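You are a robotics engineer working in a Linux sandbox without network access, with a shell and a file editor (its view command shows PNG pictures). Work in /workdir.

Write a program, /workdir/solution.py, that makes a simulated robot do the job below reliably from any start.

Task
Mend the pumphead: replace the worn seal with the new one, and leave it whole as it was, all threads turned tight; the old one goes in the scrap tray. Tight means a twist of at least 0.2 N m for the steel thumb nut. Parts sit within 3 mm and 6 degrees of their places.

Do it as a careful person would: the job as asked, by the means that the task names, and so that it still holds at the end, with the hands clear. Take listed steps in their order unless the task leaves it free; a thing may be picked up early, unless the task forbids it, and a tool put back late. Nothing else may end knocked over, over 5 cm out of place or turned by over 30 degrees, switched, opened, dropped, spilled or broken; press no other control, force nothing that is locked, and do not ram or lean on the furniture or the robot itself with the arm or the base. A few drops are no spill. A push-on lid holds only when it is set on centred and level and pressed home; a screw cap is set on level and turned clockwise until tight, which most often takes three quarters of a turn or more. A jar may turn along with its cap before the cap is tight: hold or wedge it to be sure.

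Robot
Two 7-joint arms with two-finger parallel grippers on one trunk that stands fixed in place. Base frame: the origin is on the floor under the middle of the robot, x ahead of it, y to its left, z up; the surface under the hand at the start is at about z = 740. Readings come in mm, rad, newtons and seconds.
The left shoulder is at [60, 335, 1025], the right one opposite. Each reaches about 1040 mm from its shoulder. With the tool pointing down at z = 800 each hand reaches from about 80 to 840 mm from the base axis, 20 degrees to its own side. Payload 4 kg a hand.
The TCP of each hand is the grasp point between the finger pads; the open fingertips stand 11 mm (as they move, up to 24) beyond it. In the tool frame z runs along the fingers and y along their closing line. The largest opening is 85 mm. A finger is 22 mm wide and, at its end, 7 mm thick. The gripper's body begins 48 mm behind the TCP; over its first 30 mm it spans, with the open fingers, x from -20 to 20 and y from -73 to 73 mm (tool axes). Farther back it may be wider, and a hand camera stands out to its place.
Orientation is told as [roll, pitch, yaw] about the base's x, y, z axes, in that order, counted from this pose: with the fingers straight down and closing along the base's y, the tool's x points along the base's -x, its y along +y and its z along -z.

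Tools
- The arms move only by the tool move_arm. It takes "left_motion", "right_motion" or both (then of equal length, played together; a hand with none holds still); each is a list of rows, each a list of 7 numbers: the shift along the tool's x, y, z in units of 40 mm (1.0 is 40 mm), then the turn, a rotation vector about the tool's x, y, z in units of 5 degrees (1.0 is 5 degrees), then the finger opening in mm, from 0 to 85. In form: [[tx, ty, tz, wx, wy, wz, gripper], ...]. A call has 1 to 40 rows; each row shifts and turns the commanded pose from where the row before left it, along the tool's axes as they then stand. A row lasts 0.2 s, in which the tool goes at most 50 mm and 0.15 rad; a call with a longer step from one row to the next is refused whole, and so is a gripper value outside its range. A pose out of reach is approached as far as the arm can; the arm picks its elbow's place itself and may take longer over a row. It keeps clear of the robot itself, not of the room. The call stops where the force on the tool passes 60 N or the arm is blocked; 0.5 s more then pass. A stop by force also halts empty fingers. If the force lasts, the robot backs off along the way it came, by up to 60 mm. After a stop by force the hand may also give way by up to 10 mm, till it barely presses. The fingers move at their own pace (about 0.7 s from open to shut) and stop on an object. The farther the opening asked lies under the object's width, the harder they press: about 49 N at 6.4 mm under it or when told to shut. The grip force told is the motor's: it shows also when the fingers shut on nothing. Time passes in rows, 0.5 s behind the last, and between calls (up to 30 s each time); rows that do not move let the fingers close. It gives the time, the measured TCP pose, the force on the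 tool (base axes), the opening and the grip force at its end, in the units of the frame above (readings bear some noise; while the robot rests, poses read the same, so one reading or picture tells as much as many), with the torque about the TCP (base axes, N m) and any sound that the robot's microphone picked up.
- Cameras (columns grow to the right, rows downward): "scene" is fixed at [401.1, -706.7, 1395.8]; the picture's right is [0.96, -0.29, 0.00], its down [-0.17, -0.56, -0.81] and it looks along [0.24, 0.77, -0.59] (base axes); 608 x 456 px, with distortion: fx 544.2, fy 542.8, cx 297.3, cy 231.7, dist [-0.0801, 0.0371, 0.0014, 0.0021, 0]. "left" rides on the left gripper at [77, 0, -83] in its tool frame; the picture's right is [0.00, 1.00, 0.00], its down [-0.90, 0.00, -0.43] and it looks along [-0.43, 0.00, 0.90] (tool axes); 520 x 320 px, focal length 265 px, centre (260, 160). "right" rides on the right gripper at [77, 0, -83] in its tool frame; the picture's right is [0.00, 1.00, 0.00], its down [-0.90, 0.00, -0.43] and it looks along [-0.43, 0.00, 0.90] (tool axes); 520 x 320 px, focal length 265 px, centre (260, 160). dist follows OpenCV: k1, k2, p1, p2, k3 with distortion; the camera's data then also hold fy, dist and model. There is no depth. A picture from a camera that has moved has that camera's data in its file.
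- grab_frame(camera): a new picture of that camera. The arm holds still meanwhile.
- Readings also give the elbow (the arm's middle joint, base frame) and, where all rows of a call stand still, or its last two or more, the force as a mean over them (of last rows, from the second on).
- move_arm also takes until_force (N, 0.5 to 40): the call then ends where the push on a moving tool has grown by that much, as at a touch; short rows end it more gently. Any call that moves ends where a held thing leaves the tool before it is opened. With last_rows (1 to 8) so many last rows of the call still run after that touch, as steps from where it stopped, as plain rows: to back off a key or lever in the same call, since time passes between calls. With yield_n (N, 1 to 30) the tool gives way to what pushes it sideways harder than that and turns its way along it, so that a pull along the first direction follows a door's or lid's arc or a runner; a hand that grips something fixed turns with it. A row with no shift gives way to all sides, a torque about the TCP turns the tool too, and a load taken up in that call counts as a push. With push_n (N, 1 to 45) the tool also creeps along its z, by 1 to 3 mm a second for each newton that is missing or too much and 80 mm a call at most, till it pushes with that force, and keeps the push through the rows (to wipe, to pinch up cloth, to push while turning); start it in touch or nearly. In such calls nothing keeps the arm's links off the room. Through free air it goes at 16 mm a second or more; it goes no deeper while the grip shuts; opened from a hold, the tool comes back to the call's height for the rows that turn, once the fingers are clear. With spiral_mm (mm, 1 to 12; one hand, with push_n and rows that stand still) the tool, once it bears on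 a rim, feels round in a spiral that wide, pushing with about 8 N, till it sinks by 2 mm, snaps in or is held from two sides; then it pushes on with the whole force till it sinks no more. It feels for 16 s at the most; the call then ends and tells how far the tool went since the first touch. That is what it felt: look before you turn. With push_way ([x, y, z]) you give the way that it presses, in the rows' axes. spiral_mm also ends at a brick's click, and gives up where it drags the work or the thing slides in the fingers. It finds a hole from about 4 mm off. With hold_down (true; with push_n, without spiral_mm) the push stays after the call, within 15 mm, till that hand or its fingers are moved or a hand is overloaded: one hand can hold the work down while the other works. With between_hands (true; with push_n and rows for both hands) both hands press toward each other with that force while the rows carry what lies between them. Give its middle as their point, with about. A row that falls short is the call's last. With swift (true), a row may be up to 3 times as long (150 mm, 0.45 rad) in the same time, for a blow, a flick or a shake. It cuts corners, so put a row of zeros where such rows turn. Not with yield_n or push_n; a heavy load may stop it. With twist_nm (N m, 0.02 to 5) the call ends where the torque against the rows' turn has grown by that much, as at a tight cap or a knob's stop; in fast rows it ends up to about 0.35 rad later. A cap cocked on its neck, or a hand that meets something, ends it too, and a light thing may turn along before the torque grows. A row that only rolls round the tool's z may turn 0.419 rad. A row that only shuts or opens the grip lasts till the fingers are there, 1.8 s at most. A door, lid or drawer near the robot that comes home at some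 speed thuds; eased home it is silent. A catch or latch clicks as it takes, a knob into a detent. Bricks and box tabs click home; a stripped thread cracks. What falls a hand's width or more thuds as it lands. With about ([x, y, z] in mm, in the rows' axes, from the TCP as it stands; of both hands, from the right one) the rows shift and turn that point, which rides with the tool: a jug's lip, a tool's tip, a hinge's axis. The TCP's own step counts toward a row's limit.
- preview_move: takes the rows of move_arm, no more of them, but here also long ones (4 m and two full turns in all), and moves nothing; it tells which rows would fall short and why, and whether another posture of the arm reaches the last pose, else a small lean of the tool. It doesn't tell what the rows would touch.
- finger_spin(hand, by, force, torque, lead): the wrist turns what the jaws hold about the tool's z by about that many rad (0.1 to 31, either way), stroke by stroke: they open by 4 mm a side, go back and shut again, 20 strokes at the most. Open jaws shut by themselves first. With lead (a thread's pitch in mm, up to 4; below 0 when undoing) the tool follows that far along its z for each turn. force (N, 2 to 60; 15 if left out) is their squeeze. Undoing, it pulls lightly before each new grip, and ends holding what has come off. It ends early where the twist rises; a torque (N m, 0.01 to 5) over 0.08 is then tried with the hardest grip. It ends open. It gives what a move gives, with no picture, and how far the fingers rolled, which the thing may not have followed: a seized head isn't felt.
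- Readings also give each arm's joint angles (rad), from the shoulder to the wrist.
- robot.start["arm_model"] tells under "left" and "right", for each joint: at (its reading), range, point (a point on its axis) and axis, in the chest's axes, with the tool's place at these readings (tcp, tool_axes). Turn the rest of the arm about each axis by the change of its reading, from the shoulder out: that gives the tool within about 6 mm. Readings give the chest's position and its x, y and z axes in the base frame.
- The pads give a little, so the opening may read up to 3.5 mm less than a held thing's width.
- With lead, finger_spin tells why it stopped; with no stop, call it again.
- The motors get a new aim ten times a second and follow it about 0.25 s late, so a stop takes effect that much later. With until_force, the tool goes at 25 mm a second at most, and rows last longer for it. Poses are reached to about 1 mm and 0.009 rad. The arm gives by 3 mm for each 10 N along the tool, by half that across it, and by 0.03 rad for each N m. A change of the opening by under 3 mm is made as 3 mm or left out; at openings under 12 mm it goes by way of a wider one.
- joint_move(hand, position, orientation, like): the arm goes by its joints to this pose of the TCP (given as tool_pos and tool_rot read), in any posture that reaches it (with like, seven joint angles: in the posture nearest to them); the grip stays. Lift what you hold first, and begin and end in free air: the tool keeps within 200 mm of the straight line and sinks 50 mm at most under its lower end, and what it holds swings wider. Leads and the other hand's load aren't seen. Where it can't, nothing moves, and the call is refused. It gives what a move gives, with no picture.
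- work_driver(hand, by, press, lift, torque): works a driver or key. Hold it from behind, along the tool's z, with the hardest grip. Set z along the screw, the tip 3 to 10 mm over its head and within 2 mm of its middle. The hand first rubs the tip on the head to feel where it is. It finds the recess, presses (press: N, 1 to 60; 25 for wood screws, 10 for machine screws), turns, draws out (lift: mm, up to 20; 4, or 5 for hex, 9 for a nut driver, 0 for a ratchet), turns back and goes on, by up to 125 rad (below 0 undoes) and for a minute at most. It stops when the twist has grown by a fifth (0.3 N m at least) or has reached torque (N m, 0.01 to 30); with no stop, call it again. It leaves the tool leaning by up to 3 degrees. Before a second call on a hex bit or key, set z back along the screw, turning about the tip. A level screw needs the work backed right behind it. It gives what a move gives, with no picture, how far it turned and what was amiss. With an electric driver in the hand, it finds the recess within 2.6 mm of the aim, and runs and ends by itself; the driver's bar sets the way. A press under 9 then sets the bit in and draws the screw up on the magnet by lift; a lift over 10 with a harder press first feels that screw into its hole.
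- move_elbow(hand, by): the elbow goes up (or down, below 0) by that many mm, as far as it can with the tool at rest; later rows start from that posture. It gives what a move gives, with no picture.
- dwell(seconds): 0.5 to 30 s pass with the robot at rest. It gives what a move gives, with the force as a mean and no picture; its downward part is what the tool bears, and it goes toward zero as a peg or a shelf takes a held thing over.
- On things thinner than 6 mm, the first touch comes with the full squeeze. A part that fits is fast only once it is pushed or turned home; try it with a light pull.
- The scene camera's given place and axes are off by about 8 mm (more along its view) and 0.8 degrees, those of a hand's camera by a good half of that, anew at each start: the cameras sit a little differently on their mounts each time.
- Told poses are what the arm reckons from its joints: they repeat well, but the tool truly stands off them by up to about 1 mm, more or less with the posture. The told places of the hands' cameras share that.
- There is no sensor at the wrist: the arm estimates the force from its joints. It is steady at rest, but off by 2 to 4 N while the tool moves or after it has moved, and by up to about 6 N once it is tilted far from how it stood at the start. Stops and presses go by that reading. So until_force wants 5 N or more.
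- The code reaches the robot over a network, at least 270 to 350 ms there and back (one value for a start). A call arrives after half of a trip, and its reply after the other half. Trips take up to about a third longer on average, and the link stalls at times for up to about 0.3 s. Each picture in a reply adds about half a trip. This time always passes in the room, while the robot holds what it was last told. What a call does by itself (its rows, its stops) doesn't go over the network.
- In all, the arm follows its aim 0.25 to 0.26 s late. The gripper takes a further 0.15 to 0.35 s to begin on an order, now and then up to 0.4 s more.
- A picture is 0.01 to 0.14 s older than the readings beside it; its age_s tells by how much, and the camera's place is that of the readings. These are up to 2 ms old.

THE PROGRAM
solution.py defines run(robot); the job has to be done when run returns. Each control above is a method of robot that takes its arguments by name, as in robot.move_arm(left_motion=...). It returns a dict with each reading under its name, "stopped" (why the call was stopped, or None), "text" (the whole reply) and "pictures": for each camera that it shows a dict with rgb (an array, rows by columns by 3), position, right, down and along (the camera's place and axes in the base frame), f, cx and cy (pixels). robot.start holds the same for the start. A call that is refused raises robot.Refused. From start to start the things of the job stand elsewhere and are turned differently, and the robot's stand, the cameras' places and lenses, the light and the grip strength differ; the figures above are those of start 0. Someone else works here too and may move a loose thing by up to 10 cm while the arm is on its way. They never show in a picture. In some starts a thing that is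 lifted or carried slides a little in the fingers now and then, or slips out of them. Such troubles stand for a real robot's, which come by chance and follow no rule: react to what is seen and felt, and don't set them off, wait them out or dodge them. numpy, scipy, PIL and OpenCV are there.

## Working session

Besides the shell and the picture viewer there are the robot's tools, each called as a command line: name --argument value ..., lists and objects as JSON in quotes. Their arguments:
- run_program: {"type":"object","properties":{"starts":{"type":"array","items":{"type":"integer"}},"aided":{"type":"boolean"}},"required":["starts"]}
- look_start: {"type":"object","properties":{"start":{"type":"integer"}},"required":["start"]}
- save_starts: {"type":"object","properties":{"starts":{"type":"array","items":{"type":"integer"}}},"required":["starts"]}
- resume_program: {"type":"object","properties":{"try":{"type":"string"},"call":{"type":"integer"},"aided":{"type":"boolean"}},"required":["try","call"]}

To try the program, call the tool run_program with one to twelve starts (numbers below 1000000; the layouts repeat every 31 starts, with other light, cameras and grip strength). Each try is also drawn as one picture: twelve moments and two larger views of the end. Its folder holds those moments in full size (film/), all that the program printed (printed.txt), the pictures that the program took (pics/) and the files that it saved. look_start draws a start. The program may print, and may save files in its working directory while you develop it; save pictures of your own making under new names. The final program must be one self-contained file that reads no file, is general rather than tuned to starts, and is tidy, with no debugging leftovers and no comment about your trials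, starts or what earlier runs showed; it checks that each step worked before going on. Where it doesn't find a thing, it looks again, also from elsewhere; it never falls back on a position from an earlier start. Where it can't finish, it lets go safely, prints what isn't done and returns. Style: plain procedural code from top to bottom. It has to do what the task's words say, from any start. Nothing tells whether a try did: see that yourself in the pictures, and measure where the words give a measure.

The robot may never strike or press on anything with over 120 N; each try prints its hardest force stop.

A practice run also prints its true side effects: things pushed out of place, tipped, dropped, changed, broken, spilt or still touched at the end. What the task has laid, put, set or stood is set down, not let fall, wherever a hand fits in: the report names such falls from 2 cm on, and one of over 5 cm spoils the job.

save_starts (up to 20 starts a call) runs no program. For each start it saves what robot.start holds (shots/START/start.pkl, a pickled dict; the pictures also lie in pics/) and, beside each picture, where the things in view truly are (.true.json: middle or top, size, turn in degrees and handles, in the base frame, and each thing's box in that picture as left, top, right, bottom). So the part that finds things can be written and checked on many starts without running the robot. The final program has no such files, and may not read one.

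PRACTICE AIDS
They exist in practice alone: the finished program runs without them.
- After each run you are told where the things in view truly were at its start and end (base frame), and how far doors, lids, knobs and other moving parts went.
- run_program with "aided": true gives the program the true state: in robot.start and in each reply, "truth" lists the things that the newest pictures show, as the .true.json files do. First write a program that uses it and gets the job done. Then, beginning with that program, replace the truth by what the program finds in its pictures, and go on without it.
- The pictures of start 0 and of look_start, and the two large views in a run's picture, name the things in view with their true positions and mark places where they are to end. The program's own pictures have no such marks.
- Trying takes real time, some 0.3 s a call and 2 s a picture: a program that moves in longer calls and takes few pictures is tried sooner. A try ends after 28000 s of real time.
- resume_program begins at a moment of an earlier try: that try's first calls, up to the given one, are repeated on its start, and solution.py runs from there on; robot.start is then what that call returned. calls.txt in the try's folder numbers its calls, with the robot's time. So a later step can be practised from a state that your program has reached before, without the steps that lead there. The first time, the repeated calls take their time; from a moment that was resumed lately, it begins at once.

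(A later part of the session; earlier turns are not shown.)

```bash
cd /workdir; cmp dev/main.py dev/main_v9.py && echo same; wc -l dev/main.py; sed -n 1,330p dev/main.py
```

```text
same
1367 dev/main.py
"""Replaces the worn seal of the pumphead with the new one.

The hand cameras survey the bench and are calibrated on the pump. The thumb nuts, the clamp bar and
the head block are laid aside, the worn seal goes into the scrap tray and the new one onto the
piston, and the parts go back in reverse order. Each part is found anew before it is taken,
measured in the fingers before it is put down, and looked at afterwards.

Lengths are in mm and angles in degrees. The place of a thing is (centre, axes). A pose of the tool
is (x, y, z, yaw, tilt), where the tilt turns it about the closing line of the fingers.
"""
from itertools import product
from types import SimpleNamespace

import cv2
import numpy as np
from scipy.ndimage import maximum_filter1d
from scipy.optimize import least_squares
from scipy.spatial.distance import cdist
from scipy.spatial.transform import Rotation

UP = np.array([0.0, 0.0, 1.0])
LEVEL = np.eye(3)
CENTRE = (0, 0, 0)
SPOKES = Rotation.from_rotvec(np.outer(np.arange(0, 360, 10), UP), degrees=True).apply([1, 0, 0])

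SIDE = {"left": 1, "right": -1}
SHOULDER = {hand: np.array([60.0, 330.0 * side, 1025.0]) for hand, side in SIDE.items()}
REST = {hand: np.array([450.0, 460.0 * side, 1030.0, 60.0 * side, 0]) for hand, side in SIDE.items()}
POSTURE = [-0.6, 0.35, -0.3, 1.6, 0.1, 1.3, 2.4]  # joint angles at rest: elbow up, nothing turned over
UPPER_ARM, FOREARM = 420.8, 314.4
WRIST = 309.5                       # from the tool point back to the wrist
REACH = 733.0                       # from the shoulder to the wrist
WINDING = np.array([12.0, 322.0])   # the range of the last joint, as a yaw from the arm's direction
TILTS = (-45, 30)                   # beyond these the flange or the camera meets the table
EYE = np.array([77.0, 0.0, -83.0])  # the hand camera in the tool's frame, and where it looks
GAZE = np.array([-0.43, 0.0, 0.9])

CELL = 2.0                          # the map of the bench
CORNER = np.array([250.0, -600.0])
CELLS = np.stack(np.mgrid[:376, :601], -1) * CELL + CORNER

NUT_WIDTH = 26
BLOCK_LENGTH = 70                   # of the clamp bar, and of the head block between its ports
PITCH = 1.0                         # of the studs' thread
THREAD = 6.5                        # from where a nut starts to where it is tight
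CLEARANCE = 15                      # by which the fingers open wider than a part
TWIST = 0.25                        # N m that a tight nut has to resist

now = SimpleNamespace()             # all that the program knows about the robot and the bench


class Mishap(Exception):
    """A step went wrong and can be tried again."""


class Unfinished(Exception):
    """The job cannot be carried on."""


# ---------------------------------------------------------------- shapes

def turn(axis, angle):
    return Rotation.from_euler(axis, angle, degrees=True).as_matrix()


def heading(vector):
    return np.degrees(np.arctan2(vector[..., 1], vector[..., 0]))


def wrapped(angle):
    return (angle + 180) % 360 - 180


def circle(radius, z, face, x=0.0, wall=False):
    """Edge points of a level circle, each with its tangent and the normals of its two faces."""
    angle = np.linspace(0, 2 * np.pi, max(12, int(radius * 3)), endpoint=False)
    out = np.stack([np.cos(angle), np.sin(angle), 0 * angle], 1)
    flat = np.tile(UP * face, (len(angle), 1))
    return np.stack([out * radius + [x, 0, z], np.cross(UP, out), flat, out if wall else flat], 1)


def knurl(radius, heights):
    """Edge points of the grooves round a knob. Their normals are short, so they count only in a full view."""
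    return np.array([[out * radius + UP * z, UP, out / 5, out / 5] for out in SPOKES for z in heights])


def outline(length, width, z, face, corner=3.0, step=4.0):
    """Edge points of a level rectangle, without its rounded corners."""
    points = []
    for out in np.array([[1, 0, 0], [-1, 0, 0], [0, 1, 0], [0, -1, 0]], float):
        along = np.cross(UP, out)
        away, half = (length / 2, width / 2) if out[0] else (width / 2, length / 2)
        for s in np.linspace(corner - half, half - corner, int(2 * half / step)):
            points.append([out * away + along * s + UP * z, along, UP * face, out])
    return np.array(points)


def block(low, high, step=6.0):
    """Points on the surface of a box."""
    ticks = [np.linspace(a, b, int(np.ceil((b - a) / step)) + 1) for a, b in zip(low, high)]
    points = np.stack(np.meshgrid(*ticks), -1).reshape(-1, 3)
    return points[(np.isclose(points, low) | np.isclose(points, high)).any(1)]


def drilled_block(length, width, height):
    """Edges of a block with two holes for the studs."""
    uprights = [[(x * (length - 1) / 2, y * (width - 1) / 2, z), UP, (x, 0, 0), (0, y, 0)]
                for x in (1, -1) for y in (1, -1) for z in np.arange(3 - height / 2, height / 2, 4)]
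    return np.vstack([uprights] + [edge for face in (1, -1) for edge in (
        outline(length, width, face * height / 2, face),
        circle(3.35, face * height / 2, face, 25), circle(3.35, face * height / 2, face, -25))])


def part(size, edges, marks, tips, seat=None, bite=2.3, boost=1.0, circular=False, body=None, texture=()):
    """A loose thing, described from its centre.

    The marks tell which colour it shows where, and it is spotted by the first of them. It can lie
    tipped about its x axis by any of the tips. Its seat is counted from the pump's foot, and the
    fingertips reach past its centre by the bite. It is measured by its edges and sought by its
    features, which include its texture; the boost makes up for those that are mostly hidden.
    """
    size, edges = np.array(size, float), np.vstack(edges)
    colour, mark = next(iter(marks.items()), (None, CENTRE))
    body = np.vstack(body) if body else edges[:, 0] if circular else block(-size / 2, size / 2)
    return SimpleNamespace(size=size, edges=edges, features=np.vstack([edges, *texture]), marks=marks, colour=colour,
                           mark=np.array(mark, float), tips=tips, seat=seat, bite=bite, boost=boost,
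                           circular=circular, body=body)


def thumb_nut(x):
    edges = [NUT_TOP, circle(12.9, -1.5, -1, wall=True), circle(7, -7.5, -1),
             circle(3.2, 7.5, 1), circle(3.2, -7.5, -1), circle(3.3, -7.5, -1)]  # the dark hole counts twice
    return part((26, 26, 15), edges, {}, (0, 45, 90, 180), (x, 0, 102.5), bite=4.0, boost=1.75, circular=True,
                texture=[knurl(12.9, (0.5, 3, 5.5))])


NUT_TOP = np.vstack([circle(3.3, 7.5, 1), circle(12.3, 7.5, 1, wall=True)])
SEAL = [circle(3.3, 4.5, 1), circle(5.3, 4.5, 1), circle(6.9, 4.5, 1), circle(8.9, 4.5, 1, wall=True),
        circle(8.7, -4.5, -1, wall=True), circle(3.3, -4.5, -1)]
PORTS = [circle(4.8, out, 1, wall=True) @ turn("y", way) for way in (90, -90) for out in (43, 50)]
PARTS = {
    "inlet nut": thumb_nut(25),
    "outlet nut": thumb_nut(-25),
    "clamp bar": part((70, 22, 9), [drilled_block(69.5, 21.6, 9)], {"blue": CENTRE}, (0, 90), (0, 0, 90.5)),
    "head block": part((100, 34, 30), [drilled_block(69.9, 33.8, 30), circle(9.2, -15, -1), *PORTS],
                       {"blue": (46, 0, 0), "red": (-46, 0, 0)}, (0, 90, -90, 180), (0, 0, 71), bite=6.0, boost=1.25,
                       body=[block((-35, -17, -15), (35, 17, 15)), block((-50, -5, -5), (50, 5, 5))]),
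    "worn seal": part((18, 18, 9), SEAL, {"brown": CENTRE}, (0, 45, 90, 180), (0, 0, 68.5), circular=True),
    "new seal": part((18, 18, 9), SEAL, {"yellow": CENTRE}, (0, 45, 90, 180), (0, 0, 68.5), circular=True),
    "scrap tray": part((120, 90, 22), [outline(119.5, 89.5, 11, 1, 10), outline(115, 85.5, 11, 1, 10)],
                       {"red": CENTRE}, (0,)),
}
BOARD = (170, 200, 8)
NUTS = ("inlet nut", "outlet nut")

# The fixed body of the pump as (x, length, width, height): plate, drive, wash housing, backup ring,
# piston and studs. Its x axis points to the blue inlet.
PUMP_BODY = [(0, 150, 90, 8), (0, 84, 54, 42), (0, 70, 34, 56), (0, 18, 18, 64), (0, 6, 6, 77),
             (25, 6, 6, 108), (-25, 6, 6, 108)]
SCREW = circle(4.3, 0, 1)
LANDMARKS = ([(SCREW, np.array([x, y, 8.5])) for x in (-63, 63) for y in (-33, 33)]
             + [(NUT_TOP, np.array(PARTS[name].seat)) for name in NUTS])


def shifted(edges, by):
    return edges + np.array([by, [0, 0, 0], [0, 0, 0], [0, 0, 0]], float)


BASE_EDGES = np.vstack([outline(150, 90, 8, 1, step=6), outline(84, 54, 42, 1, step=6)]
                       + [shifted(*landmark) for landmark in LANDMARKS[:4]])
PUMP_EDGES = np.vstack([BASE_EDGES] + [shifted(*landmark) for landmark in LANDMARKS[4:]])


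def finger_length(opening):
    """How far the fingertips stand beyond the tool point."""
    return np.sqrt(57 ** 2 - (opening / 2 - 5.5) ** 2) - 32.7


def finger_shape(opening, side):
    tip, y = finger_length(opening), opening / 2
    return np.vstack([block((-11, y, tip - 38), (11, y + 7, tip), 5.5),
                      block((-11, y + 2, tip - 38), (11, y + 14, tip - 18), 7),
                      block((-18, y + 2, -60), (18, y + 30, tip - 42), 8)]) * [1, side, 1]


def hand_shape(opening):
    """Points on the fingers, the gripper's body, the flange and the camera, in the tool's frame."""
    return np.vstack([finger_shape(opening, 1), finger_shape(opening, -1),
                      block((-20, -73, -78), (20, 73, -48), 9), block((-48, -48, -220), (48, 48, -78), 12),
                      block((50, -25, -125), (105, 25, -68), 9)])


# ---------------------------------------------------------------- the map of the bench

def disc(radius):
    size = 2 * int(radius / CELL) + 1
    return cv2.getStructuringElement(cv2.MORPH_ELLIPSE, (size, size))


def trimmed(cells, radius):
    """The cells without their specks and narrow strips."""
    return cv2.morphologyEx(np.uint8(cells), cv2.MORPH_OPEN, disc(radius)) > 0


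def cell_of(points):
    index = np.rint((points[..., :2] - CORNER) / CELL).astype(int)
    return index[..., 0].clip(0, CELLS.shape[0] - 1), index[..., 1].clip(0, CELLS.shape[1] - 1)


def footprint(points):
    """The cells under the convex hull of the points."""
    corners = np.rint((points[:, 1::-1] - CORNER[::-1]) / CELL * 16).astype(np.int32)
    mask = np.zeros(CELLS.shape[:2], np.uint8)
    return cv2.fillConvexPoly(mask, cv2.convexHull(corners), 1, shift=4) > 0


def rectangle(place, length, width, x=0.0):
    corners = np.array([[x + a * length / 2, b * width / 2, 0] for a in (-1, 1) for b in (-1, 1)])
    return footprint(place[0] + corners @ place[1].T)


def body_of(name):
    centre, axes = now.place[name]
    return centre + PARTS[name].body @ axes.T


def relief(without=None):
    """The height of all that is known to stand on the bench, but for one part and the held one."""
    height = now.ground + np.float32(now.table)
    pump = now.pump[now.hand]
    for x, length, width, top in PUMP_BODY:
        height[rectangle(pump, length, width, x)] = now.table + top
    for name, place in now.place.items():
        if name == without or (now.hold and name == now.hold.name):
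            continue
        points = body_of(name)
        under = footprint(points)
        if name == "scrap tray":
            floor = rectangle(place, 108, 78)
            height[floor] = np.maximum(height[floor], points[:, 2].min() + 4)
            under &= ~floor
        height[under] = np.maximum(height[under], points[:, 2].max())
    return height


def headroom(poses, shape, height, margin):
    """How far a shape on the tool stays above the relief at each pose, with a margin to the sides."""
    poses = np.atleast_2d(poses)
    points = shape @ tool_axes(poses).transpose(0, 2, 1) + poses[:, None, :3]
    return (points[..., 2] - cv2.dilate(height, disc(margin))[cell_of(points)]).min(1)


def in_sight(eye, point, height):
    line = np.linspace(point, eye, 120)[2:]
    return (line[:, 2] >= height[cell_of(line)]).all()


def map_bench(views):
    """Sorts the bench into bare table, the parts board and tall things such as the leaflet."""
    points = np.dstack([CELLS, np.full(CELLS.shape[:2], now.table)])
    seen, bare, board, red = np.any([[sample(view, mask, points) for mask in (
        view.clear, view.colour["table"], view.colour["board"], view.colour["red"])] for view in views], 0)
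    bare = trimmed(bare, 6)
    known = rectangle(now.pump[now.hand], 156, 96) | trimmed(red, 6)

    count, labels, stats, _ = cv2.connectedComponentsWithStats(np.uint8(trimmed(board & ~bare & ~known, 6)))
    for label in range(1, count):
        if stats[label, cv2.CC_STAT_AREA] * CELL ** 2 > 10000:
            middle, _, yaw = cv2.minAreaRect(np.float32(CELLS[labels == label]))
            fits = [fit(views, outline(*BOARD, 1, step=8), (np.r_[middle, now.table], turn("z", yaw + way)),
                        (12, 12, 0, 0, 0, 6), 2000) for way in (0, 90)]
            now.ground[rectangle(max(fits, key=lambda found: found.gain).place, *BOARD[:2])] = BOARD[2]

    tall = trimmed(seen & ~bare & ~known & (now.ground == 0), 24)
    rise = np.zeros(CELLS.shape[1])
    for row, cells in zip(now.ground, tall):  # they are taken to lean steeply away from the robot
        rise = np.minimum(rise + 1.9 * CELL, 270) * cells
        row[cells] = rise[cells]
    now.tall = cv2.dilate(np.uint8(tall), disc(4)) > 0
    now.bare = ~trimmed(~bare, 16)


# ---------------------------------------------------------------- moving

def pose_at(point, yaw, tilt=0.0):
    return np.r_[point[:3], yaw, tilt]


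def tool_axes(pose):
    return turn("ZY", pose[..., 3:] * [1, -1]) @ turn("y", 180)


def measured(hand):
    axes = Rotation.from_euler("xyz", now.reading[hand + "_tool_rot"]).as_matrix() @ turn("y", 180)
    return np.array(now.reading[hand + "_tool_pos"], float), axes


def opening_of(hand):
    return now.reading[hand + "_opening"]


def pose_of(hand):
    """The commanded pose. The last joint tells how far round the yaw has gone."""
    position, axes = now.aim[hand]
    winding = 180 - np.degrees(now.reading[hand + "_joint angles"][6])
    rough = heading(position - SHOULDER[hand]) + SIDE[hand] * winding
    yaw, pitch, _ = Rotation.from_matrix(axes @ turn("y", 180)).as_euler("ZYX", degrees=True)
    return pose_at(position, rough + wrapped(yaw - rough), -pitch)


def yaw_range(hand, point):
    return np.sort(heading(point[:3] - SHOULDER[hand]) + SIDE[hand] * WINDING)


def hand_for(point):
    return min(SIDE, key=lambda hand: np.linalg.norm(point - SHOULDER[hand]))


def wrist_of(hand, poses):
    return poses[:, :3] - WRIST * tool_axes(poses)[:, :, 2] - SHOULDER[hand]


def wrist_bend(hand, poses):
    """The angle between the forearm and the tool, with the elbow up."""
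    wrist = wrist_of(hand, poses)
    span = np.linalg.norm(wrist, axis=1)
    cosine = np.clip((FOREARM ** 2 + span ** 2 - UPPER_ARM ** 2) / (2 * FOREARM * span), -1, 1)
    droop = np.degrees(np.arccos(cosine) - np.arcsin(wrist[:, 2] / span))
    forearm = turn("ZY", np.c_[heading(wrist), droop])[:, :, 0]
    return np.degrees(np.arccos((forearm * tool_axes(poses)[:, :, 2]).sum(1)))
```

```bash
cd /workdir; cp dev/main.py solution.py; sed -n 330,700p dev/main.py
```

```text
    return np.degrees(np.arccos((forearm * tool_axes(poses)[:, :, 2]).sum(1)))


def in_reach(hand, poses):
    wrist = wrist_of(hand, poses)
    winding = SIDE[hand] * (poses[:, 3] - heading(wrist))
    return ((np.linalg.norm(wrist, axis=1) <= REACH) & (np.linalg.norm(wrist[:, :2], axis=1) >= 260)
            & (winding >= WINDING[0] - 1) & (winding <= WINDING[1] + 1) & (wrist_bend(hand, poses) < 108))


def pulled_into_reach(hand, poses):
    wrist = wrist_of(hand, poses)
    most = np.sqrt(REACH ** 2 - wrist[:, 2] ** 2)
    share = np.maximum(0, 1 - most / np.linalg.norm(wrist[:, :2], axis=1))
    return poses - np.pad(wrist[:, :2] * share[:, None], ((0, 0), (0, 3)))


def raised(poses, by):
    return poses + np.multiply.outer(by, [0, 0, 1, 0, 0])


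def play(hand, steps, **options):
    """Runs steps (shift in mm and turn in degrees, along the tool's axes). Tells if they were stopped."""
    rows = [[*map(float, np.divide(step, [40, 40, 40, 5, 5, 5])), float(now.grip[hand])] for step in steps]
    now.reading = now.robot.move_arm(**{hand + "_motion": rows}, **options)
    stopped = now.reading["stopped"]
    position, axes = now.aim[hand]
    for step in steps:
        position = position + axes @ step[:3]
        axes = axes @ Rotation.from_rotvec(step[3:], degrees=True).as_matrix()
    fell_short = stopped or "out of reach" in now.reading["text"]
    now.aim[hand] = measured(hand) if fell_short else (position, axes)
    if now.hold and ("left the tool" in (stopped or "") or opening_of(hand) < now.hold.width * 0.7):
        name, now.hold, position = now.hold.name, None, measured(hand)[0]
        now.place[name] = np.r_[position[:2], relief(name)[cell_of(position)] + PARTS[name].size[2] / 2], LEVEL
        raise Mishap("it slipped out of the fingers")
    if stopped and not options:
        raise Mishap("the arm was stopped: " + stopped)
    return bool(stopped)


def follow(hand, poses, **options):
    """Goes through the poses, one a row, as far as it gets."""
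    for first in range(0, len(poses), 40):
        position, axes = now.aim[hand]
        steps = []
        for pose in poses[first:first + 40]:
            twist = Rotation.from_matrix(axes.T @ tool_axes(pose)).as_rotvec(degrees=True)
            steps.append(np.r_[axes.T @ (pose[:3] - position), twist])
            position, axes = pose[:3], tool_axes(pose)
        if play(hand, steps, **options) or "out of reach" in now.reading["text"]:
            return


def between(start, goal, step):
    rows = max(1, np.linalg.norm((goal - start)[:3]) / step, np.linalg.norm((goal - start)[3:]) / 7)
    return np.linspace(start, goal, int(np.ceil(rows)) + 1)[1:]


def glide(hand, poses, step=30.0):
    """Goes straight from pose to pose through free air, and lets the aim follow where the tool really lands."""
    way = np.vstack([pose_of(hand), poses])
    follow(hand, pulled_into_reach(hand, np.vstack([between(a, b, step) for a, b in zip(way, way[1:])])))
    position, axes = now.aim[hand]
    real_position, real_axes = measured(hand)
    error = Rotation.from_matrix(real_axes @ axes.T).as_rotvec()
    share = 0.3 if np.linalg.norm(real_position - position) < 3.5 else 0.9
    now.aim[hand] = (position + share * (real_position - position),
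                     Rotation.from_rotvec(share * error).as_matrix() @ axes)


def lower(hand, goal, past=0.0, force=7.0):
    """Goes down to a pose, or past it, until it touches. Tells how far above the pose it ended."""
    follow(hand, between(pose_of(hand), raised(goal, -past), 2.5), until_force=force)
    position, axes = measured(hand)
    askew = Rotation.from_matrix(axes.T @ tool_axes(goal)).magnitude()
    if np.linalg.norm(position[:2] - goal[:2]) > 6 or askew > np.radians(5):
        raise Mishap("the arm could not take the pose for it")
    return position[2] - goal[2]


def set_fingers(hand, opening):
    now.grip[hand] = opening
    play(hand, np.zeros((2, 6)))


def roll(hand, yaw, rise=0.0, **options):
    """Turns the tool about its own axis to a yaw. Tells if it was stopped."""
    angle = pose_of(hand)[3] - yaw
    rows = max(1, int(np.ceil(abs(angle) / 23)))
    return play(hand, np.tile([0, 0, -rise / rows, 0, 0, angle / rows], (rows, 1)), **options)


def unfold(hand):
    """Brings an arm to rest by its joints, in the posture that all other moves count on."""
    now.reading = now.robot.joint_move(hand=hand, position=REST[hand][:3].tolist(),
                                       orientation=np.radians([0, 0, REST[hand][3]]).tolist(), like=POSTURE)
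    now.aim[hand] = measured(hand)


def held_shape(hold):
    return hold.offset + PARTS[hold.name].body @ held_axes(hold).T


def held_axes(hold):
    return turn("YZX", [hold.lean + 180, hold.facing, hold.tip])


def safe_heights(hand, poses):
    """The heights at which hand and load clear everything at these poses."""
    shape = hand_shape(min(85.0, max(opening_of(hand), now.grip[hand])))
    if now.hold:
        shape = np.vstack([shape, held_shape(now.hold)])
    height = np.maximum(relief(), now.table + 30) if now.pump else np.float32(now.ground + now.table + 150)
    return np.atleast_2d(poses)[:, 2] + 9 - headroom(poses, shape, height, 14)


def travel(hand, goal, opening=None):
    """Takes an empty hand up, across and down to the goal, or to the lowest safe height above it."""
    if now.hand != hand:
        travel(now.hand, REST[now.hand])
        now.hand = hand
    start = pose_of(hand)
    goal = raised(goal, max(0, safe_heights(hand, goal)[0] - goal[2]))
    over = safe_heights(hand, pulled_into_reach(hand, np.vstack([start, between(start, goal, 8)]))).max()
    if over > start[2] + 1:
        glide(hand, raised(start, over - start[2]), 16)
    if opening is not None:
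        now.grip[hand] = opening
    glide(hand, raised(goal, max(0, over - goal[2])), 35)
    if over > goal[2] + 1:
        glide(hand, goal, 20)


def carry(hand, goal):
    """Takes a load to the lowest safe height above the goal, on each stretch no higher than need be."""
    start = pose_of(hand)
    goal = raised(goal, max(0, safe_heights(hand, goal)[0] - goal[2]))
    way = pulled_into_reach(hand, np.vstack([start, between(start, goal, 12)]))
    over = maximum_filter1d(safe_heights(hand, way), 3)
    way[:, 2] = np.minimum(np.maximum.accumulate(over), np.maximum.accumulate(over[::-1])[::-1])
    if over[0] > start[2] + 1:
        glide(hand, raised(start, over[0] - start[2]), 8)
    glide(hand, np.vstack([way[1:], goal]), 20)


# ---------------------------------------------------------------- seeing

def shades(rgb):
    """Red against green, blue against green and brightness, all as logarithms."""
    log = np.log(cv2.GaussianBlur(rgb.astype(np.float32), (0, 0), 1.0) + 10)
    return np.dstack([log[..., 0] - log[..., 1], log[..., 2] - log[..., 1], log[..., 1]])


def table_shade(rgb):
    """The shade of the green table, which fills most of a picture taken from high up."""
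    pixels = shades(rgb)[:185].reshape(-1, 3)
    pixels = pixels[pixels[:, 2] > np.log(70)]
    greenness = -pixels[:, 0] - pixels[:, 1]
    return np.median(pixels[greenness > np.percentile(greenness, 40)], 0)


def mount_camera(view, mount):
    """Corrects the told place of the camera by a shift and a turn along its own axes."""
    view.eye = view.told_eye + view.told_axes @ mount[:3]
    view.axes = view.told_axes @ Rotation.from_rotvec(mount[3:], degrees=True).as_matrix()


def project(view, points):
    local = (points - view.eye) @ view.axes
    return view.focal * local[..., :2] / np.maximum(local[..., 2:], 1.0) + view.middle


def sample(view, mask, points):
    """Reads a mask of the picture where these points show."""
    pixels = np.float32(project(view, points)).reshape(-1, points.shape[-2], 2)
    return cv2.remap(np.uint8(mask), pixels, None, cv2.INTER_NEAREST) > 0


def develop(hand, picture):
    """Makes a view of a picture: its camera, what the fingers leave clear, its colours and its edges."""
    view = SimpleNamespace(
        hand=hand, focal=picture["f"], middle=np.array([picture["cx"], picture["cy"]]) - 0.5,
        told_eye=np.array(picture["position"], float),
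        told_axes=np.array([picture["right"], picture["down"], picture["along"]], float).T)
    mount_camera(view, now.mount[hand])
    rgb = picture["rgb"]

    clear = np.ones(rgb.shape[:2], np.uint8)
    position, axes = measured(hand)
    for side in (1, -1):
        corners = project(view, position + finger_shape(min(85.0, opening_of(hand)), side) @ axes.T)
        cv2.fillConvexPoly(clear, cv2.convexHull(np.rint(corners).astype(np.int32)), 0)
    view.clear = cv2.erode(clear, np.ones((3, 3) if now.mount[hand].any() else (25, 25))) > 0

    red, blue, light = np.moveaxis(shades(rgb) - now.shade[hand], -1, 0)
    view.colour = {name: mask & view.clear for name, mask in {
        "table": (np.hypot(red, blue) < 0.06) & (light > -0.7),
        "board": (abs(red - 0.03) < 0.06) & (blue - red > 0.04) & (blue < 0.25) & (light < -0.25),
        "yellow": (blue < -0.25) & (red > 0.05) & (red < -blue),
        "brown": (red > 0.17) & (red < 0.45) & (blue < -0.03) & (blue > -red) & (light < -0.5),
        "blue": (blue > 0.32) & (red < -0.1),
        "red": (red > 0.6) & (blue > -0.2)}.items()}
    view.yellowness = np.float32(rgb) @ np.float32([1, 1, -1])

    large = cv2.resize(rgb, None, fx=2, fy=2, interpolation=cv2.INTER_CUBIC).astype(np.float32)
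    log = np.log(cv2.GaussianBlur(large, (0, 0), 1.2) + 40)
    dx, dy = cv2.Sobel(log, cv2.CV_32F, 1, 0) / 4, cv2.Sobel(log, cv2.CV_32F, 0, 1) / 4
    xx, xy, yy = (dx * dx).sum(2), (dx * dy).sum(2), (dy * dy).sum(2)
    crest = cv2.dilate(np.sqrt(xx + yy), np.ones((7, 7))) + 0.08
    view.edges = np.dstack([xx, xy, yy, crest]) * np.kron(view.clear, np.ones((2, 2), np.float32))[..., None]
    return view


def look(hand):
    return develop(hand, now.robot.grab_frame(camera=hand)["pictures"][hand])


def match(views, edges, centres, axes):
    """Rates places of a model by the edges that the views show along it.

    The gain is for comparing places. The quality, from 0 to 1, is the share of edges found in the
    direction in which the fewest are found.
    """
    gain = found = wanted = 0
    for view in views:
        local = np.float32(edges.transpose(1, 0, 2))[:, None] @ np.float32(axes.transpose(0, 2, 1) @ view.axes)
        point = local[0] + np.float32((centres - view.eye) @ view.axes)[:, None]
        ray = point / np.maximum(point[..., 2:], 1)
        shows = np.minimum(np.einsum("mni,mni->mn", local[2], ray), np.einsum("mni,mni->mn", local[3], ray)) < -0.1
        x, y = np.moveaxis(local[1, ..., :2] - ray[..., :2] * local[1, ..., 2:], -1, 0)
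        x, y = (x, y) / (np.hypot(x, y) + 1e-6)
        pixel = np.float32((ray[..., :2] * view.focal + view.middle) * 2 + 0.5)
        xx, xy, yy, crest = np.moveaxis(cv2.remap(view.edges, pixel, None, cv2.INTER_LINEAR), -1, 0)
        along = xx * x * x + 2 * xy * x * y + yy * y * y
        edge = np.maximum(np.sqrt(np.maximum(xx + yy - along, 0)) - np.sqrt(np.maximum(along, 0)), 0)
        edge = (edge / (edge + 0.12) + 2 * edge / np.maximum(crest, 0.08)) / 3
        shows &= crest > 0
        gain = gain + ((edge - 0.15) * shows).mean(1) / len(views)
        ways = np.stack([x ** 4, y ** 4, (x + y) ** 4 / 4, (x - y) ** 4 / 4]) * shows
        found, wanted = found + (ways * edge).sum(2), wanted + ways.sum(2)
    return gain, (found / (wanted + len(edges) / 100)).min(0)


def fit(views, edges, place, spread, tries, shift_axes=LEVEL, turn_axes=LEVEL):
    """Finds the place of a model that matches best, within a spread of three shifts and three turns."""
    spread = np.array(spread, float)
    size = np.linalg.norm(edges[:, 0], axis=1).max()
    step = np.minimum(spread, np.repeat([1.5, np.degrees(2 / size)], 3))
    step[:3] = np.maximum(step[:3], spread[:3] / 5)
    centres, axes = np.array(place[0], float)[None], place[1][None]
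    for parents, children, width in [(1, tries, spread)] + [
            (max(3, min(tries // 100, 40) >> k), 24, step * 0.75 ** k) for k in range(10)]:
        centres, axes = (np.repeat(a[:parents], children, 0) for a in (centres, axes))
        noise = now.random.uniform(-1, 1, (len(centres), 6)) * width
        noise[::children] = 0
        centres = centres + noise[:, :3] @ shift_axes.T
        axes = Rotation.from_rotvec(noise[:, 3:] @ turn_axes.T, degrees=True).as_matrix() @ axes
        gain, quality = np.hstack([match(views, edges, centres[i:i + 500], axes[i:i + 500])
                                   for i in range(0, len(centres), 500)])
        best = np.arange(len(gain))
        if width is not spread:
            best = best[::children] + gain.reshape(-1, children).argmax(1)
        best = best[np.argsort(-gain[best])]
        centres, axes, gain, quality = centres[best], axes[best], gain[best], quality[best]
    return SimpleNamespace(place=(centres[0], axes[0]), gain=gain[0], quality=quality[0])


def spots(view, colour):
    """Pixels at the middles of a colour's patches or, for bare steel, of compact things with edges."""
    if colour:
        patches = cv2.morphologyEx(np.uint8(view.colour[colour]), cv2.MORPH_CLOSE, np.ones((9, 9)))
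        _, _, stats, middles = cv2.connectedComponentsWithStats(patches)
        order = np.argsort(-stats[1:, cv2.CC_STAT_AREA])
        return middles[1:][order][stats[1:, cv2.CC_STAT_AREA][order] >= 15]
    tensor = cv2.resize(view.edges[..., :3], None, fx=0.5, fy=0.5, interpolation=cv2.INTER_AREA)
    tensor = tensor / (tensor[..., :1] + tensor[..., 2:] + 0.02)
    sigma = 9 * view.focal / (view.eye[2] - now.table)
    xx, xy, yy = np.moveaxis(cv2.GaussianBlur(tensor, (0, 0), sigma), -1, 0)
    compact = (xx + yy) / 2 - np.hypot((xx - yy) / 2, xy)
    rows, columns = np.nonzero((compact == cv2.dilate(compact, np.ones((15, 15)))) & (compact > 0.03))
    return np.stack([columns, rows], 1)[np.argsort(-compact[rows, columns])]


def cast(view, pixels, height, rise):
    """Follows the pixels' rays until they are only the rise above the relief."""
    rays = np.c_[(pixels - view.middle) / view.focal, np.ones(len(pixels))] @ view.axes.T
    levels = np.linspace(view.eye[2] - rise, now.table - 0.1, 300)
    points = view.eye + rays[:, None] * ((levels + rise - view.eye[2]) / rays[:, 2:])[..., None]
    return points[np.arange(len(pixels)), (height[cell_of(points)] >= levels).argmax(1)]


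def candidates(name, view):
    """For each spot that might be the mark of a part, the points on its ray where the mark could be."""
    thing = PARTS[name]
    pixels, height = spots(view, thing.colour), relief(name)
    lows = cast(view, pixels, height, thing.size[2] / 2)
    highs = cast(view, pixels, cv2.dilate(height, disc(thing.size[0] / 2)), thing.size[2] / 2)
    return [np.linspace(low, high, int(np.linalg.norm(high - low) / 24 + 1.5)) for low, high in zip(lows, highs)
            if 280 < low[0] < 900 and abs(low[1]) < 540 and not now.tall[cell_of(low)]]


def has_colour(name, views, place):
    """Tells whether the views show one of the part's marks where it would be, or no colour on bare steel."""
    def share(colour, mark):
        around = block([-4] * 3, [4] * 3, 2) * (6 if name == "scrap tray" else 1)
        return max(sample(view, view.colour[colour], place[0] + place[1] @ mark + around).mean() for view in views)

    if PARTS[name].marks:
        return any(share(colour, mark) > 0.1 for colour, mark in PARTS[name].marks.items())
    return all(share(colour, CENTRE) < 0.3 for colour in ("yellow", "brown", "blue", "red"))


def is_reversed(name, views, place):
    """Tells whether the new seal lies the other way round. Its top has a dark spring in it, its bottom is plain."""
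    if name != "new seal":
        return False
    centre, axes = place
    sights = [(view.eye - centre) @ axes / np.linalg.norm(view.eye - centre) for view in views]
    view, sight = max(zip(views, sights), key=lambda pair: abs(pair[1][2]))
    face = centre + axes[:, 2] * np.sign(sight[2]) * PARTS[name].size[2] / 2
    rings = np.float32([project(view, face + radius * SPOKES @ axes.T) for radius in (4.3, 6.1, 7.8)])
    weights = (1 - (SPOKES @ sight) ** 2) ** 4  # the rings are told apart where they are not foreshortened
    inner, groove, outer = cv2.remap(view.yellowness, rings, None, cv2.INTER_LINEAR) @ weights
    return (groove < 0.87 * (inner + outer) / 2) != (sight[2] > 0)


def is_other_part(name, centre):
    """Tells whether another part is known to be there. The head block shares its place with the seal in it."""
    others = [other for other in now.place if other not in (name, "scrap tray")
              and not (name == "head block" and is_seated(other))]
    return any(np.linalg.norm(centre - now.place[other][0]) < (14 if name in NUTS and other in NUTS else 8)
               for other in others)


def can_rest(name, place, slack):
    """Tells whether a part would be borne by something at this place without sinking into it."""
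    points = place[0] + PARTS[name].body @ place[1].T
    height, cells = relief(name), cell_of(points)
    solid = cv2.erode(height, disc(10 if PARTS[name].circular else 16))  # a block knocks small parts away
    below = cv2.dilate(height, disc(slack / 2))[cell_of(place[0])]
    return (place[0][2] - below < PARTS[name].size[0] / 2 + slack
            and (points[:, 2] - solid[cells]).min() > -slack
            and (points[:, 2] - cv2.dilate(height, disc(6))[cells]).min() < slack + 6)


def lies_in_the_open(name, centre):
    """Tells whether there was only bare table round a point, so that nothing else can pass for the part."""
    around = rectangle((centre, LEVEL), 20, 20)
    return now.bare[around].all() and (relief(name)[around] < now.table + 1).all()


def best_of(name, views, fits, slack):
    """The fits that can be this part, the best first. Bare steel is trusted more on the open table."""
    fits = [found for found in fits if has_colour(name, views, found.place)
            and not is_other_part(name, found.place[0]) and can_rest(name, found.place, slack)]
    for found in fits:
        trust = 1.6 if name in NUTS and lies_in_the_open(name, found.place[0]) else 1.0
        found.gain, found.quality = found.gain * trust * PARTS[name].boost, found.quality * trust
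    return sorted(fits, key=lambda found: -found.gain)


def identify(name, view, rays):
    """Fits a part on its way down onto its seat, and along each ray in the ways it can lie."""
    thing = PARTS[name]
    fits = []
    if thing.seat:
        seat, axes = seat_of(name, view.hand)
        fits.append(fit([view], thing.features, (seat + UP * 25, axes), (3, 3, 26, 0, 0, 3), 3000))
    edges = shifted(thing.features, -thing.mark)
    slack = 15 if name == "scrap tray" else 7
```

```bash
cd /workdir; sed -n 700,1040p dev/main.py
```

```text
    slack = 15 if name == "scrap tray" else 7
    for point in [point for ray in rays for point in ray]:
        sight = Rotation.align_vectors([point - view.eye], [UP])[0].as_matrix()
        for tip in thing.tips:
            spin = 0 if thing.circular and tip % 180 == 0 else 180
            found = fit([view], edges, (point, turn("x", tip)), (slack, slack, 14, 0, 0, spin),
                        (5000 if thing.circular else 10000) if spin else 1000, sight)
            found.place = found.place[0] - found.place[1] @ thing.mark, found.place[1]
            fits.append(found)
    return best_of(name, [view], fits, 12)


def look_at(name, point, other_than=None):
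    """Takes a close picture of a point with the nearer hand, from a side that has a clear sight of it."""
    hand = hand_for(point)
    yaws = np.arange(*yaw_range(hand, point), 10)
    poses = np.array([pose_at(point + UP * (65 + PARTS[name].size[0] / 2), yaw) for yaw in yaws])
    poses = pulled_into_reach(hand, poses)
    poses = raised(poses, np.maximum(0, 12 - headroom(poses, hand_shape(60), relief(), 14)))
    poses = pulled_into_reach(hand, poses)
    axes = tool_axes(poses)
    eyes = poses[:, :3] + axes @ EYE
    distance = np.linalg.norm(point - eyes, axis=1)
    off_axis = np.arccos(((point - eyes) * (axes @ GAZE)).sum(1) / distance)
    height = relief(name)
    top = point + UP * PARTS[name].size[2] / 2
    hidden = [np.mean([not in_sight(eye, top + side, height) for side in block((-7, -7, 0), (7, 7, 0), 14)])
              for eye in eyes]
    cost = distance / 50 + 3 * off_axis + abs(yaws - pose_of(hand)[3]) / 200 + 6 * np.array(hidden)
    if other_than:
        cost += 5 * (np.linalg.norm(eyes - other_than.eye, axis=1) < 85)
    travel(hand, poses[cost.argmin()], 60)
    return look(hand)


def fits_near(name, view, point, radius):
    rays = [ray for ray in candidates(name, view) if np.linalg.norm(ray - point, axis=1).min() < radius]
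    return identify(name, view, rays[:6])


def inspect(name, view, first):
    """Fits a part anew with a second picture from another side. Gives None if nothing is there."""
    thing = PARTS[name]
    views = [view, look_at(name, first.place[0], view)]
    mark = first.place[0] + first.place[1] @ thing.mark
    guesses = [first] + [found for view in views for found in fits_near(name, view, mark, 22)[:3]]
    wobble = 20 if thing.circular else 10
    fits = [fit(views, thing.features, guess.place, (4, 4, 5, wobble, wobble, 4), 3000) for guess in guesses]
    if thing.circular:
        centre = max(fits, key=lambda found: found.gain).place[0]
        fits.append(fit(views, thing.features, (centre, LEVEL), (4, 4, 4, 180, 180, 180), 20000))
    fits = best_of(name, views, fits, 5)
    if not fits:
        return None
    found = fit(views, thing.features, fits[0].place, (1, 1, 2, 4, 4, 2), 1000)
    centre, axes = found.place
    if name == "clamp bar" and axes[2, 2] < 0:
        found.place = centre, axes = centre, axes @ turn("x", 180)
    level = fit(views, thing.features, (centre, turn("z", heading(axes[:, 0]))), (2, 2, 4, 0, 0, 2), 1000)
    found = level if level.gain > (0.92 if axes[2, 2] > 0.95 else 1.0) * found.gain else found
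    if is_reversed(name, views, found.place):
        found.place = found.place[0], found.place[1] @ turn("x", 180)
    return found if best_of(name, views, [found], 7) and found.quality > 0.2 and found.gain > 0.1 else None


def confirm(name, view):
    """Tells if a part that has not been disturbed is still where it was."""
    thing = PARTS[name]
    found = fit([view], thing.edges, now.place[name], (4, 4, 0, 0, 0, 0 if thing.circular else 5), 1000)
    if (found.quality < (0.2 if is_seated(name) else 0.3) or not has_colour(name, [view], found.place)
            or is_reversed(name, [view], found.place)):
        return False
    now.place[name] = found.place
    return True


def track_pump(view):
    """Follows the pump if a knock has shifted it."""
    centre, axes = now.pump[view.hand]
    still = fit([view], BASE_EDGES, (centre, axes), (0.3, 0.3, 0, 0, 0, 0.2), 50)
    moved = fit([view], BASE_EDGES, (centre, axes), (8, 8, 0, 0, 0, 6), 3000)
    if moved.quality > 0.2 and moved.gain > 1.25 * still.gain:
        seated = [name for name in now.place if is_seated(name)]
        shift, twist = moved.place[0] - centre, moved.place[1] @ axes.T
        now.pump = {hand: (centre + shift, twist @ axes) for hand, (centre, axes) in now.pump.items()}
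        now.place.update({name: seat_of(name, view.hand) for name in seated})


def search(name, view, centre, widely):
    """Yields what inspections find: first in the given view, then from stations ever farther away."""
    fits = [found for found in fits_near(name, view, centre, 130) if found.quality > 0.2]
    if fits:
        yield inspect(name, view, fits[0])
    if not widely:
        return
    stations = [np.array([x, y, now.table + 180]) for x in (380, 540, 700) for y in (-390, -130, 130, 390)]
    stations.sort(key=lambda station: np.linalg.norm(station - centre))
    for station in [centre * [1, 1, 0] + UP * (now.table + 180)] + stations:
        hand = hand_for(station)
        for winding in (15, 195):
            yaw = heading(station - SHOULDER[hand]) + SIDE[hand] * winding
            travel(hand, pose_at(station, yaw), 85)
            wide, tried = look(hand), []
            for found in identify(name, wide, candidates(name, wide)[:12]):
                point = found.place[0]
                if found.quality > 0.2 and len(tried) < 2 and all(np.linalg.norm(point - t) > 30 for t in tried):
                    tried.append(point)
                    view = look_at(name, point)
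                    yield inspect(name, view, (fits_near(name, view, point, 50) + [found])[0])


def find(name, widely=True):
    """Finds a part where it is thought to be, or else searches. A faint fit counts only as a last resort."""
    centre = now.place[name][0]
    view = look_at(name, centre)
    if np.linalg.norm((centre - now.pump[view.hand][0])[:2]) < 40:
        track_pump(view)
    if name in now.sure and confirm(name, view):
        return
    now.sure.discard(name)
    faint = []
    for found in filter(None, search(name, view, centre, widely)):
        if found.gain > 0.135:
            now.place[name] = found.place
            now.sure.add(name)
            return
        faint.append(found)
    if widely and not faint:
        raise Unfinished(f"the {name} was not found")
    if widely:
        now.place[name] = max(faint, key=lambda found: found.gain).place
        now.sure.add(name)


# ---------------------------------------------------------------- getting to know the bench

def seat_of(name, hand):
    centre, axes = now.pump[hand]
    return centre + axes @ PARTS[name].seat, axes


def find_pump(views):
    """The pump is the blue patch round which its edges fit best; the leaflet only shows pictures of it."""
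    flat = np.full(CELLS.shape[:2], now.table)
    fits = [fit([view], PUMP_EDGES, (point - UP * 92, LEVEL), (14, 14, 6, 0, 0, 90), 15000)
            for view in views for point in cast(view, spots(view, "blue")[:3], flat, 92)]
    best = max(fits, key=lambda found: found.quality, default=None)
    return best.place if best and best.quality > 0.24 else None


def survey():
    """Looks the bench over from high up with both hands, until the pump is found."""
    views = [develop(hand, now.robot.start["pictures"][hand]) for hand in SIDE]
    for hand in SIDE:
        unfold(hand)
    for y, twist in ((150, 15), (20, 60), (300, 100)):
        fresh = []
        for hand in SIDE:
            for x in (670, 470):
                station = np.array([x, y * SIDE[hand], now.table + 235])
                travel(hand, pose_at(station, heading(station - SHOULDER[hand]) + SIDE[hand] * twist))
                fresh.append(look(hand))
        views += fresh
        place = find_pump(fresh)
        if place:
            now.pump = {hand: (place[0] * [1, 1, 0] + UP * now.table, place[1]) for hand in SIDE}
            now.place = {name: seat_of(name, now.hand) for name in ("head block", "clamp bar") + NUTS}
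            return views
    raise Unfinished("the pump was not found")


def circle_pump(hand, windings):
    """Takes pictures of the pump from all round."""
    centre = now.pump[hand][0]
    views = []
    for winding in windings:
        yaw = heading(centre - SHOULDER[hand]) + SIDE[hand] * winding
        travel(hand, pose_at(centre + UP * 160, yaw), 70)
        views.append(look(hand))
    return views


def feel_height():
    """Touches the top of a nut, which tells the height of the table."""
    hand = hand_for(now.pump[now.hand][0])
    nut = min((now.place[name][0] for name in NUTS), key=lambda at: np.linalg.norm(at - SHOULDER[hand]))
    pose = pose_at(nut + UP * (7.5 + finger_length(0)), pose_of(hand)[3])
    travel(hand, raised(pose, 15), 0)
    set_fingers(hand, 0)
    error = lower(hand, pose, past=15)
    if abs(error) > 12:
        raise Unfinished("the pump is not where it was seen")
    glide(hand, raised(pose, 25))
    now.table += error
    now.pump = {hand: (centre + UP * error, axes) for hand, (centre, axes) in now.pump.items()}


def calibrate(hand, views):
    """Solves for the camera's mount and the pump's place from its screws and nuts. Tells if that worked."""
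    height = relief()
    sightings = []
    for view in views:
        centre, axes = fit([view], PUMP_EDGES, now.pump[hand], (14, 14, 10, 0, 0, 3), 8000).place
        for edges, at in LANDMARKS:
            if edges is SCREW and not in_sight(view.eye, now.pump[hand][0] + now.pump[hand][1] @ at, height):
                continue
            found = fit([view], edges, (centre + axes @ at, LEVEL), (2, 2, 0, 0, 0, 0), 200)
            if found.quality > 0.35:
                at, seen = at + UP * edges[0, 0, 2], found.place[0] + UP * edges[0, 0, 2]
                sightings.append((view, at, project(view, seen)))
    if len(sightings) < 12:
        return False

    def pump_of(x):
        return now.pump[hand][0] + [x[6], x[7], 0], turn("z", x[8]) @ now.pump[hand][1]

    def misses(x):
        centre, axes = pump_of(x)
        for view in views:
            mount_camera(view, x[:6])
        errors = [project(view, centre + axes @ at) - pixel for view, at, pixel in sightings]
        return np.r_[np.ravel(errors), x[:6] * [0.03, 0.03, 0.03, 0.3, 0.3, 0.3]]

    rough = least_squares(misses, np.zeros(9), loss="soft_l1").x
    best = least_squares(misses, rough, loss="cauchy", f_scale=0.4).x
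    if np.median(abs(misses(best))) > 0.5:
        return False
    now.mount[hand], now.pump[hand] = best[:6], pump_of(best)
    return True


def face_inlet(views):
    """Turns the pump's x axis toward its blue inlet, away from the red outlet."""
    for _ in range(2):
        centre, axes = seat_of("head block", now.hand)
        port = centre + axes @ PARTS["head block"].mark + block([-3] * 3, [3] * 3, 2)
        blue, red = (sum(sample(view, view.colour[colour], port).sum() for view in views)
                     for colour in ("blue", "red"))
        if blue > red:
            return
        now.pump = {hand: (centre, axes @ turn("z", 180)) for hand, (centre, axes) in now.pump.items()}
    raise Unfinished("the ports of the head block were not seen")


def learn_bench():
    """Finds the pump, calibrates both cameras, maps the bench and finds the tray and the new seal."""
    views = survey()
    near = hand_for(now.pump[now.hand][0])
    hands = sorted(SIDE, key=lambda hand: hand == near)
    close = {hand: circle_pump(hand, (30, 120, 210, 300)) for hand in hands}
    feel_height()
    for hand in hands:
        if not calibrate(hand, close[hand]):
            close[hand] += circle_pump(hand, (255, 165, 75))
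            if not calibrate(hand, close[hand]):
                raise Unfinished(f"the {hand} camera could not be calibrated")
    views += close["left"] + close["right"]
    for view in views:
        mount_camera(view, now.mount[view.hand])
    face_inlet(close[near])
    now.place = {name: seat_of(name, near) for name in ("worn seal", "head block", "clamp bar") + NUTS}
    now.sure = set(now.place)

    map_bench(views)
    for name in ("scrap tray", "new seal"):
        fits = [found for view in views for found in identify(name, view, candidates(name, view)[:2])]
        best = max(fits, key=lambda found: found.gain, default=None)
        centre, axes = best.place if best else now.pump[near]  # if unseen, it is sought from the pump outward
        now.place[name] = centre, axes if name == "scrap tray" else LEVEL
    find("scrap tray")
    find("new seal")


# ---------------------------------------------------------------- taking and putting

def all_poses(hand, points, yaws, tilts):
    """Every combination, with the yaws brought into the wrist's range."""
    poses = np.array([[*point, *angles] for point in points for angles in product(yaws, tilts)], float)
    lowest = heading(poses[:, :3] - SHOULDER[hand]) + (-10 if hand == "left" else -350)
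    poses[:, 3] = lowest + (poses[:, 3] - lowest) % 360
    return poses


def awkwardness(hand, poses, shape, height):
    """The cost of passing close to things, of straining the arm and of repeating a pose that has failed."""
    cost = sum(np.clip(-headroom(poses, shape, height, margin), 0, 3) for margin in (5, 9, 16)) / 6
    cost += abs(poses[:, 4]) / 10 + abs(poses[:, 3] - pose_of(hand)[3]) / 500
    cost += np.maximum(0, wrist_bend(hand, raised(poses, 100)) - 100) / 5
    cost += np.maximum(0, 380 - np.linalg.norm(wrist_of(hand, poses), axis=1)) / 50
    repeats = 0
    for failed in now.failed:
        alike = np.cos(np.radians(poses[:, 3] - failed[3]))
        repeats += (alike ** 8 * 2 + (alike > 0.9)) * (np.linalg.norm(poses[:, :3] - failed[:3], axis=1) < 40)
    return cost + repeats ** 2 / 2 + 1000 * ~(in_reach(hand, poses) & in_reach(hand, raised(poses, 25)))


def plan_grasp(name, hand, lengthwise):
    """Plans how a hand takes a part. Gives the cost, the pose and how the part will be held.

    Lengthwise, the fingers close along the axis about which the part topples, so that tilting the
    tool can turn it upright. Crosswise, it stays as it lies.
    """
    thing = PARTS[name]
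    centre, axes = seat_of(name, hand) if is_seated(name) else now.place[name]
    disc_lies_flat = thing.circular and abs(axes[2, 2]) > 0.98
    if thing.circular and not disc_lies_flat:
        axes = axes @ turn("z", heading(axes[2]) - 90)
    toppled = np.degrees(np.arctan2(axes[2, 1], axes[2, 2]))
    tip = 90 * round(toppled / 90)
    width, depth = thing.size[[2, 1] if tip % 180 else [1, 2]]
    bite, slack = thing.bite, 21  # how far the fingers reach past the centre, and may stand beside it
    if thing.circular:
        depth, slack = thing.size[2], 9 if disc_lies_flat else 11
    if lengthwise and thing.circular:
        tip, width = 0, thing.size[0]
    elif lengthwise:
        tip, width, bite, slack = 0, BLOCK_LENGTH, min(bite, 7 - depth / 2), 11  # clear of the ports
    axes = axes @ turn("x", -tip)
    closing = axes[:, 0 if lengthwise else 1]

    skews = range(-90, 90, 10) if disc_lies_flat else range(-24, 25, 12) if thing.circular else [0]
    yaws = heading(closing) + np.add.outer([90, 270], skews if lengthwise else [0]).ravel()
    centred = all_poses(hand, [centre], yaws, (0, 10, 20, 30, -10, -20, -30, -45))
    beside = np.repeat([by for by in (0, 5, -5, 8, -8, 10.5, -10.5, 20, -20) if abs(by) < slack], len(centred))
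    poses = np.resize(centred, (len(beside), 5))
    tool, length = tool_axes(poses), finger_length(width)
    poses[:, :3] -= tool[:, :, 2] * (length - bite) + tool[:, :, 0] * beside[:, None]

    shape = np.vstack([hand_shape(width + CLEARANCE), finger_shape(width, 1), finger_shape(width, -1)])
    height = relief(name)
    rise = np.maximum(0, 1.5 - headroom(poses, shape, height, 2))
    poses = raised(poses, rise)
    offset = np.einsum("nij,ni->nj", tool, centre - poses[:, :3])
    short = offset[:, 2] - length
    lean = np.degrees(np.arctan2(-tool[:, :, 0] @ axes[:, 2], -tool[:, :, 2] @ axes[:, 2]))
    turning = abs(lean) / 10 + abs(lean - lean.clip(*TILTS)) / 2
    misses = (short > depth / 2 - 2) | (abs(offset[:, 0]) > slack) | (abs(closing[2]) > 0.6)
    cost = (awkwardness(hand, poses, shape, height) + rise + abs(offset[:, 0]) / 4 + turning - turning.min()
            + 10 * np.maximum(0, short + min(0, bite)) + 1000 * misses)
    if not disc_lies_flat:
        cost += 100 * (1 - abs(tool[:, :, 1] @ closing) / np.hypot(*closing[:2]))
```

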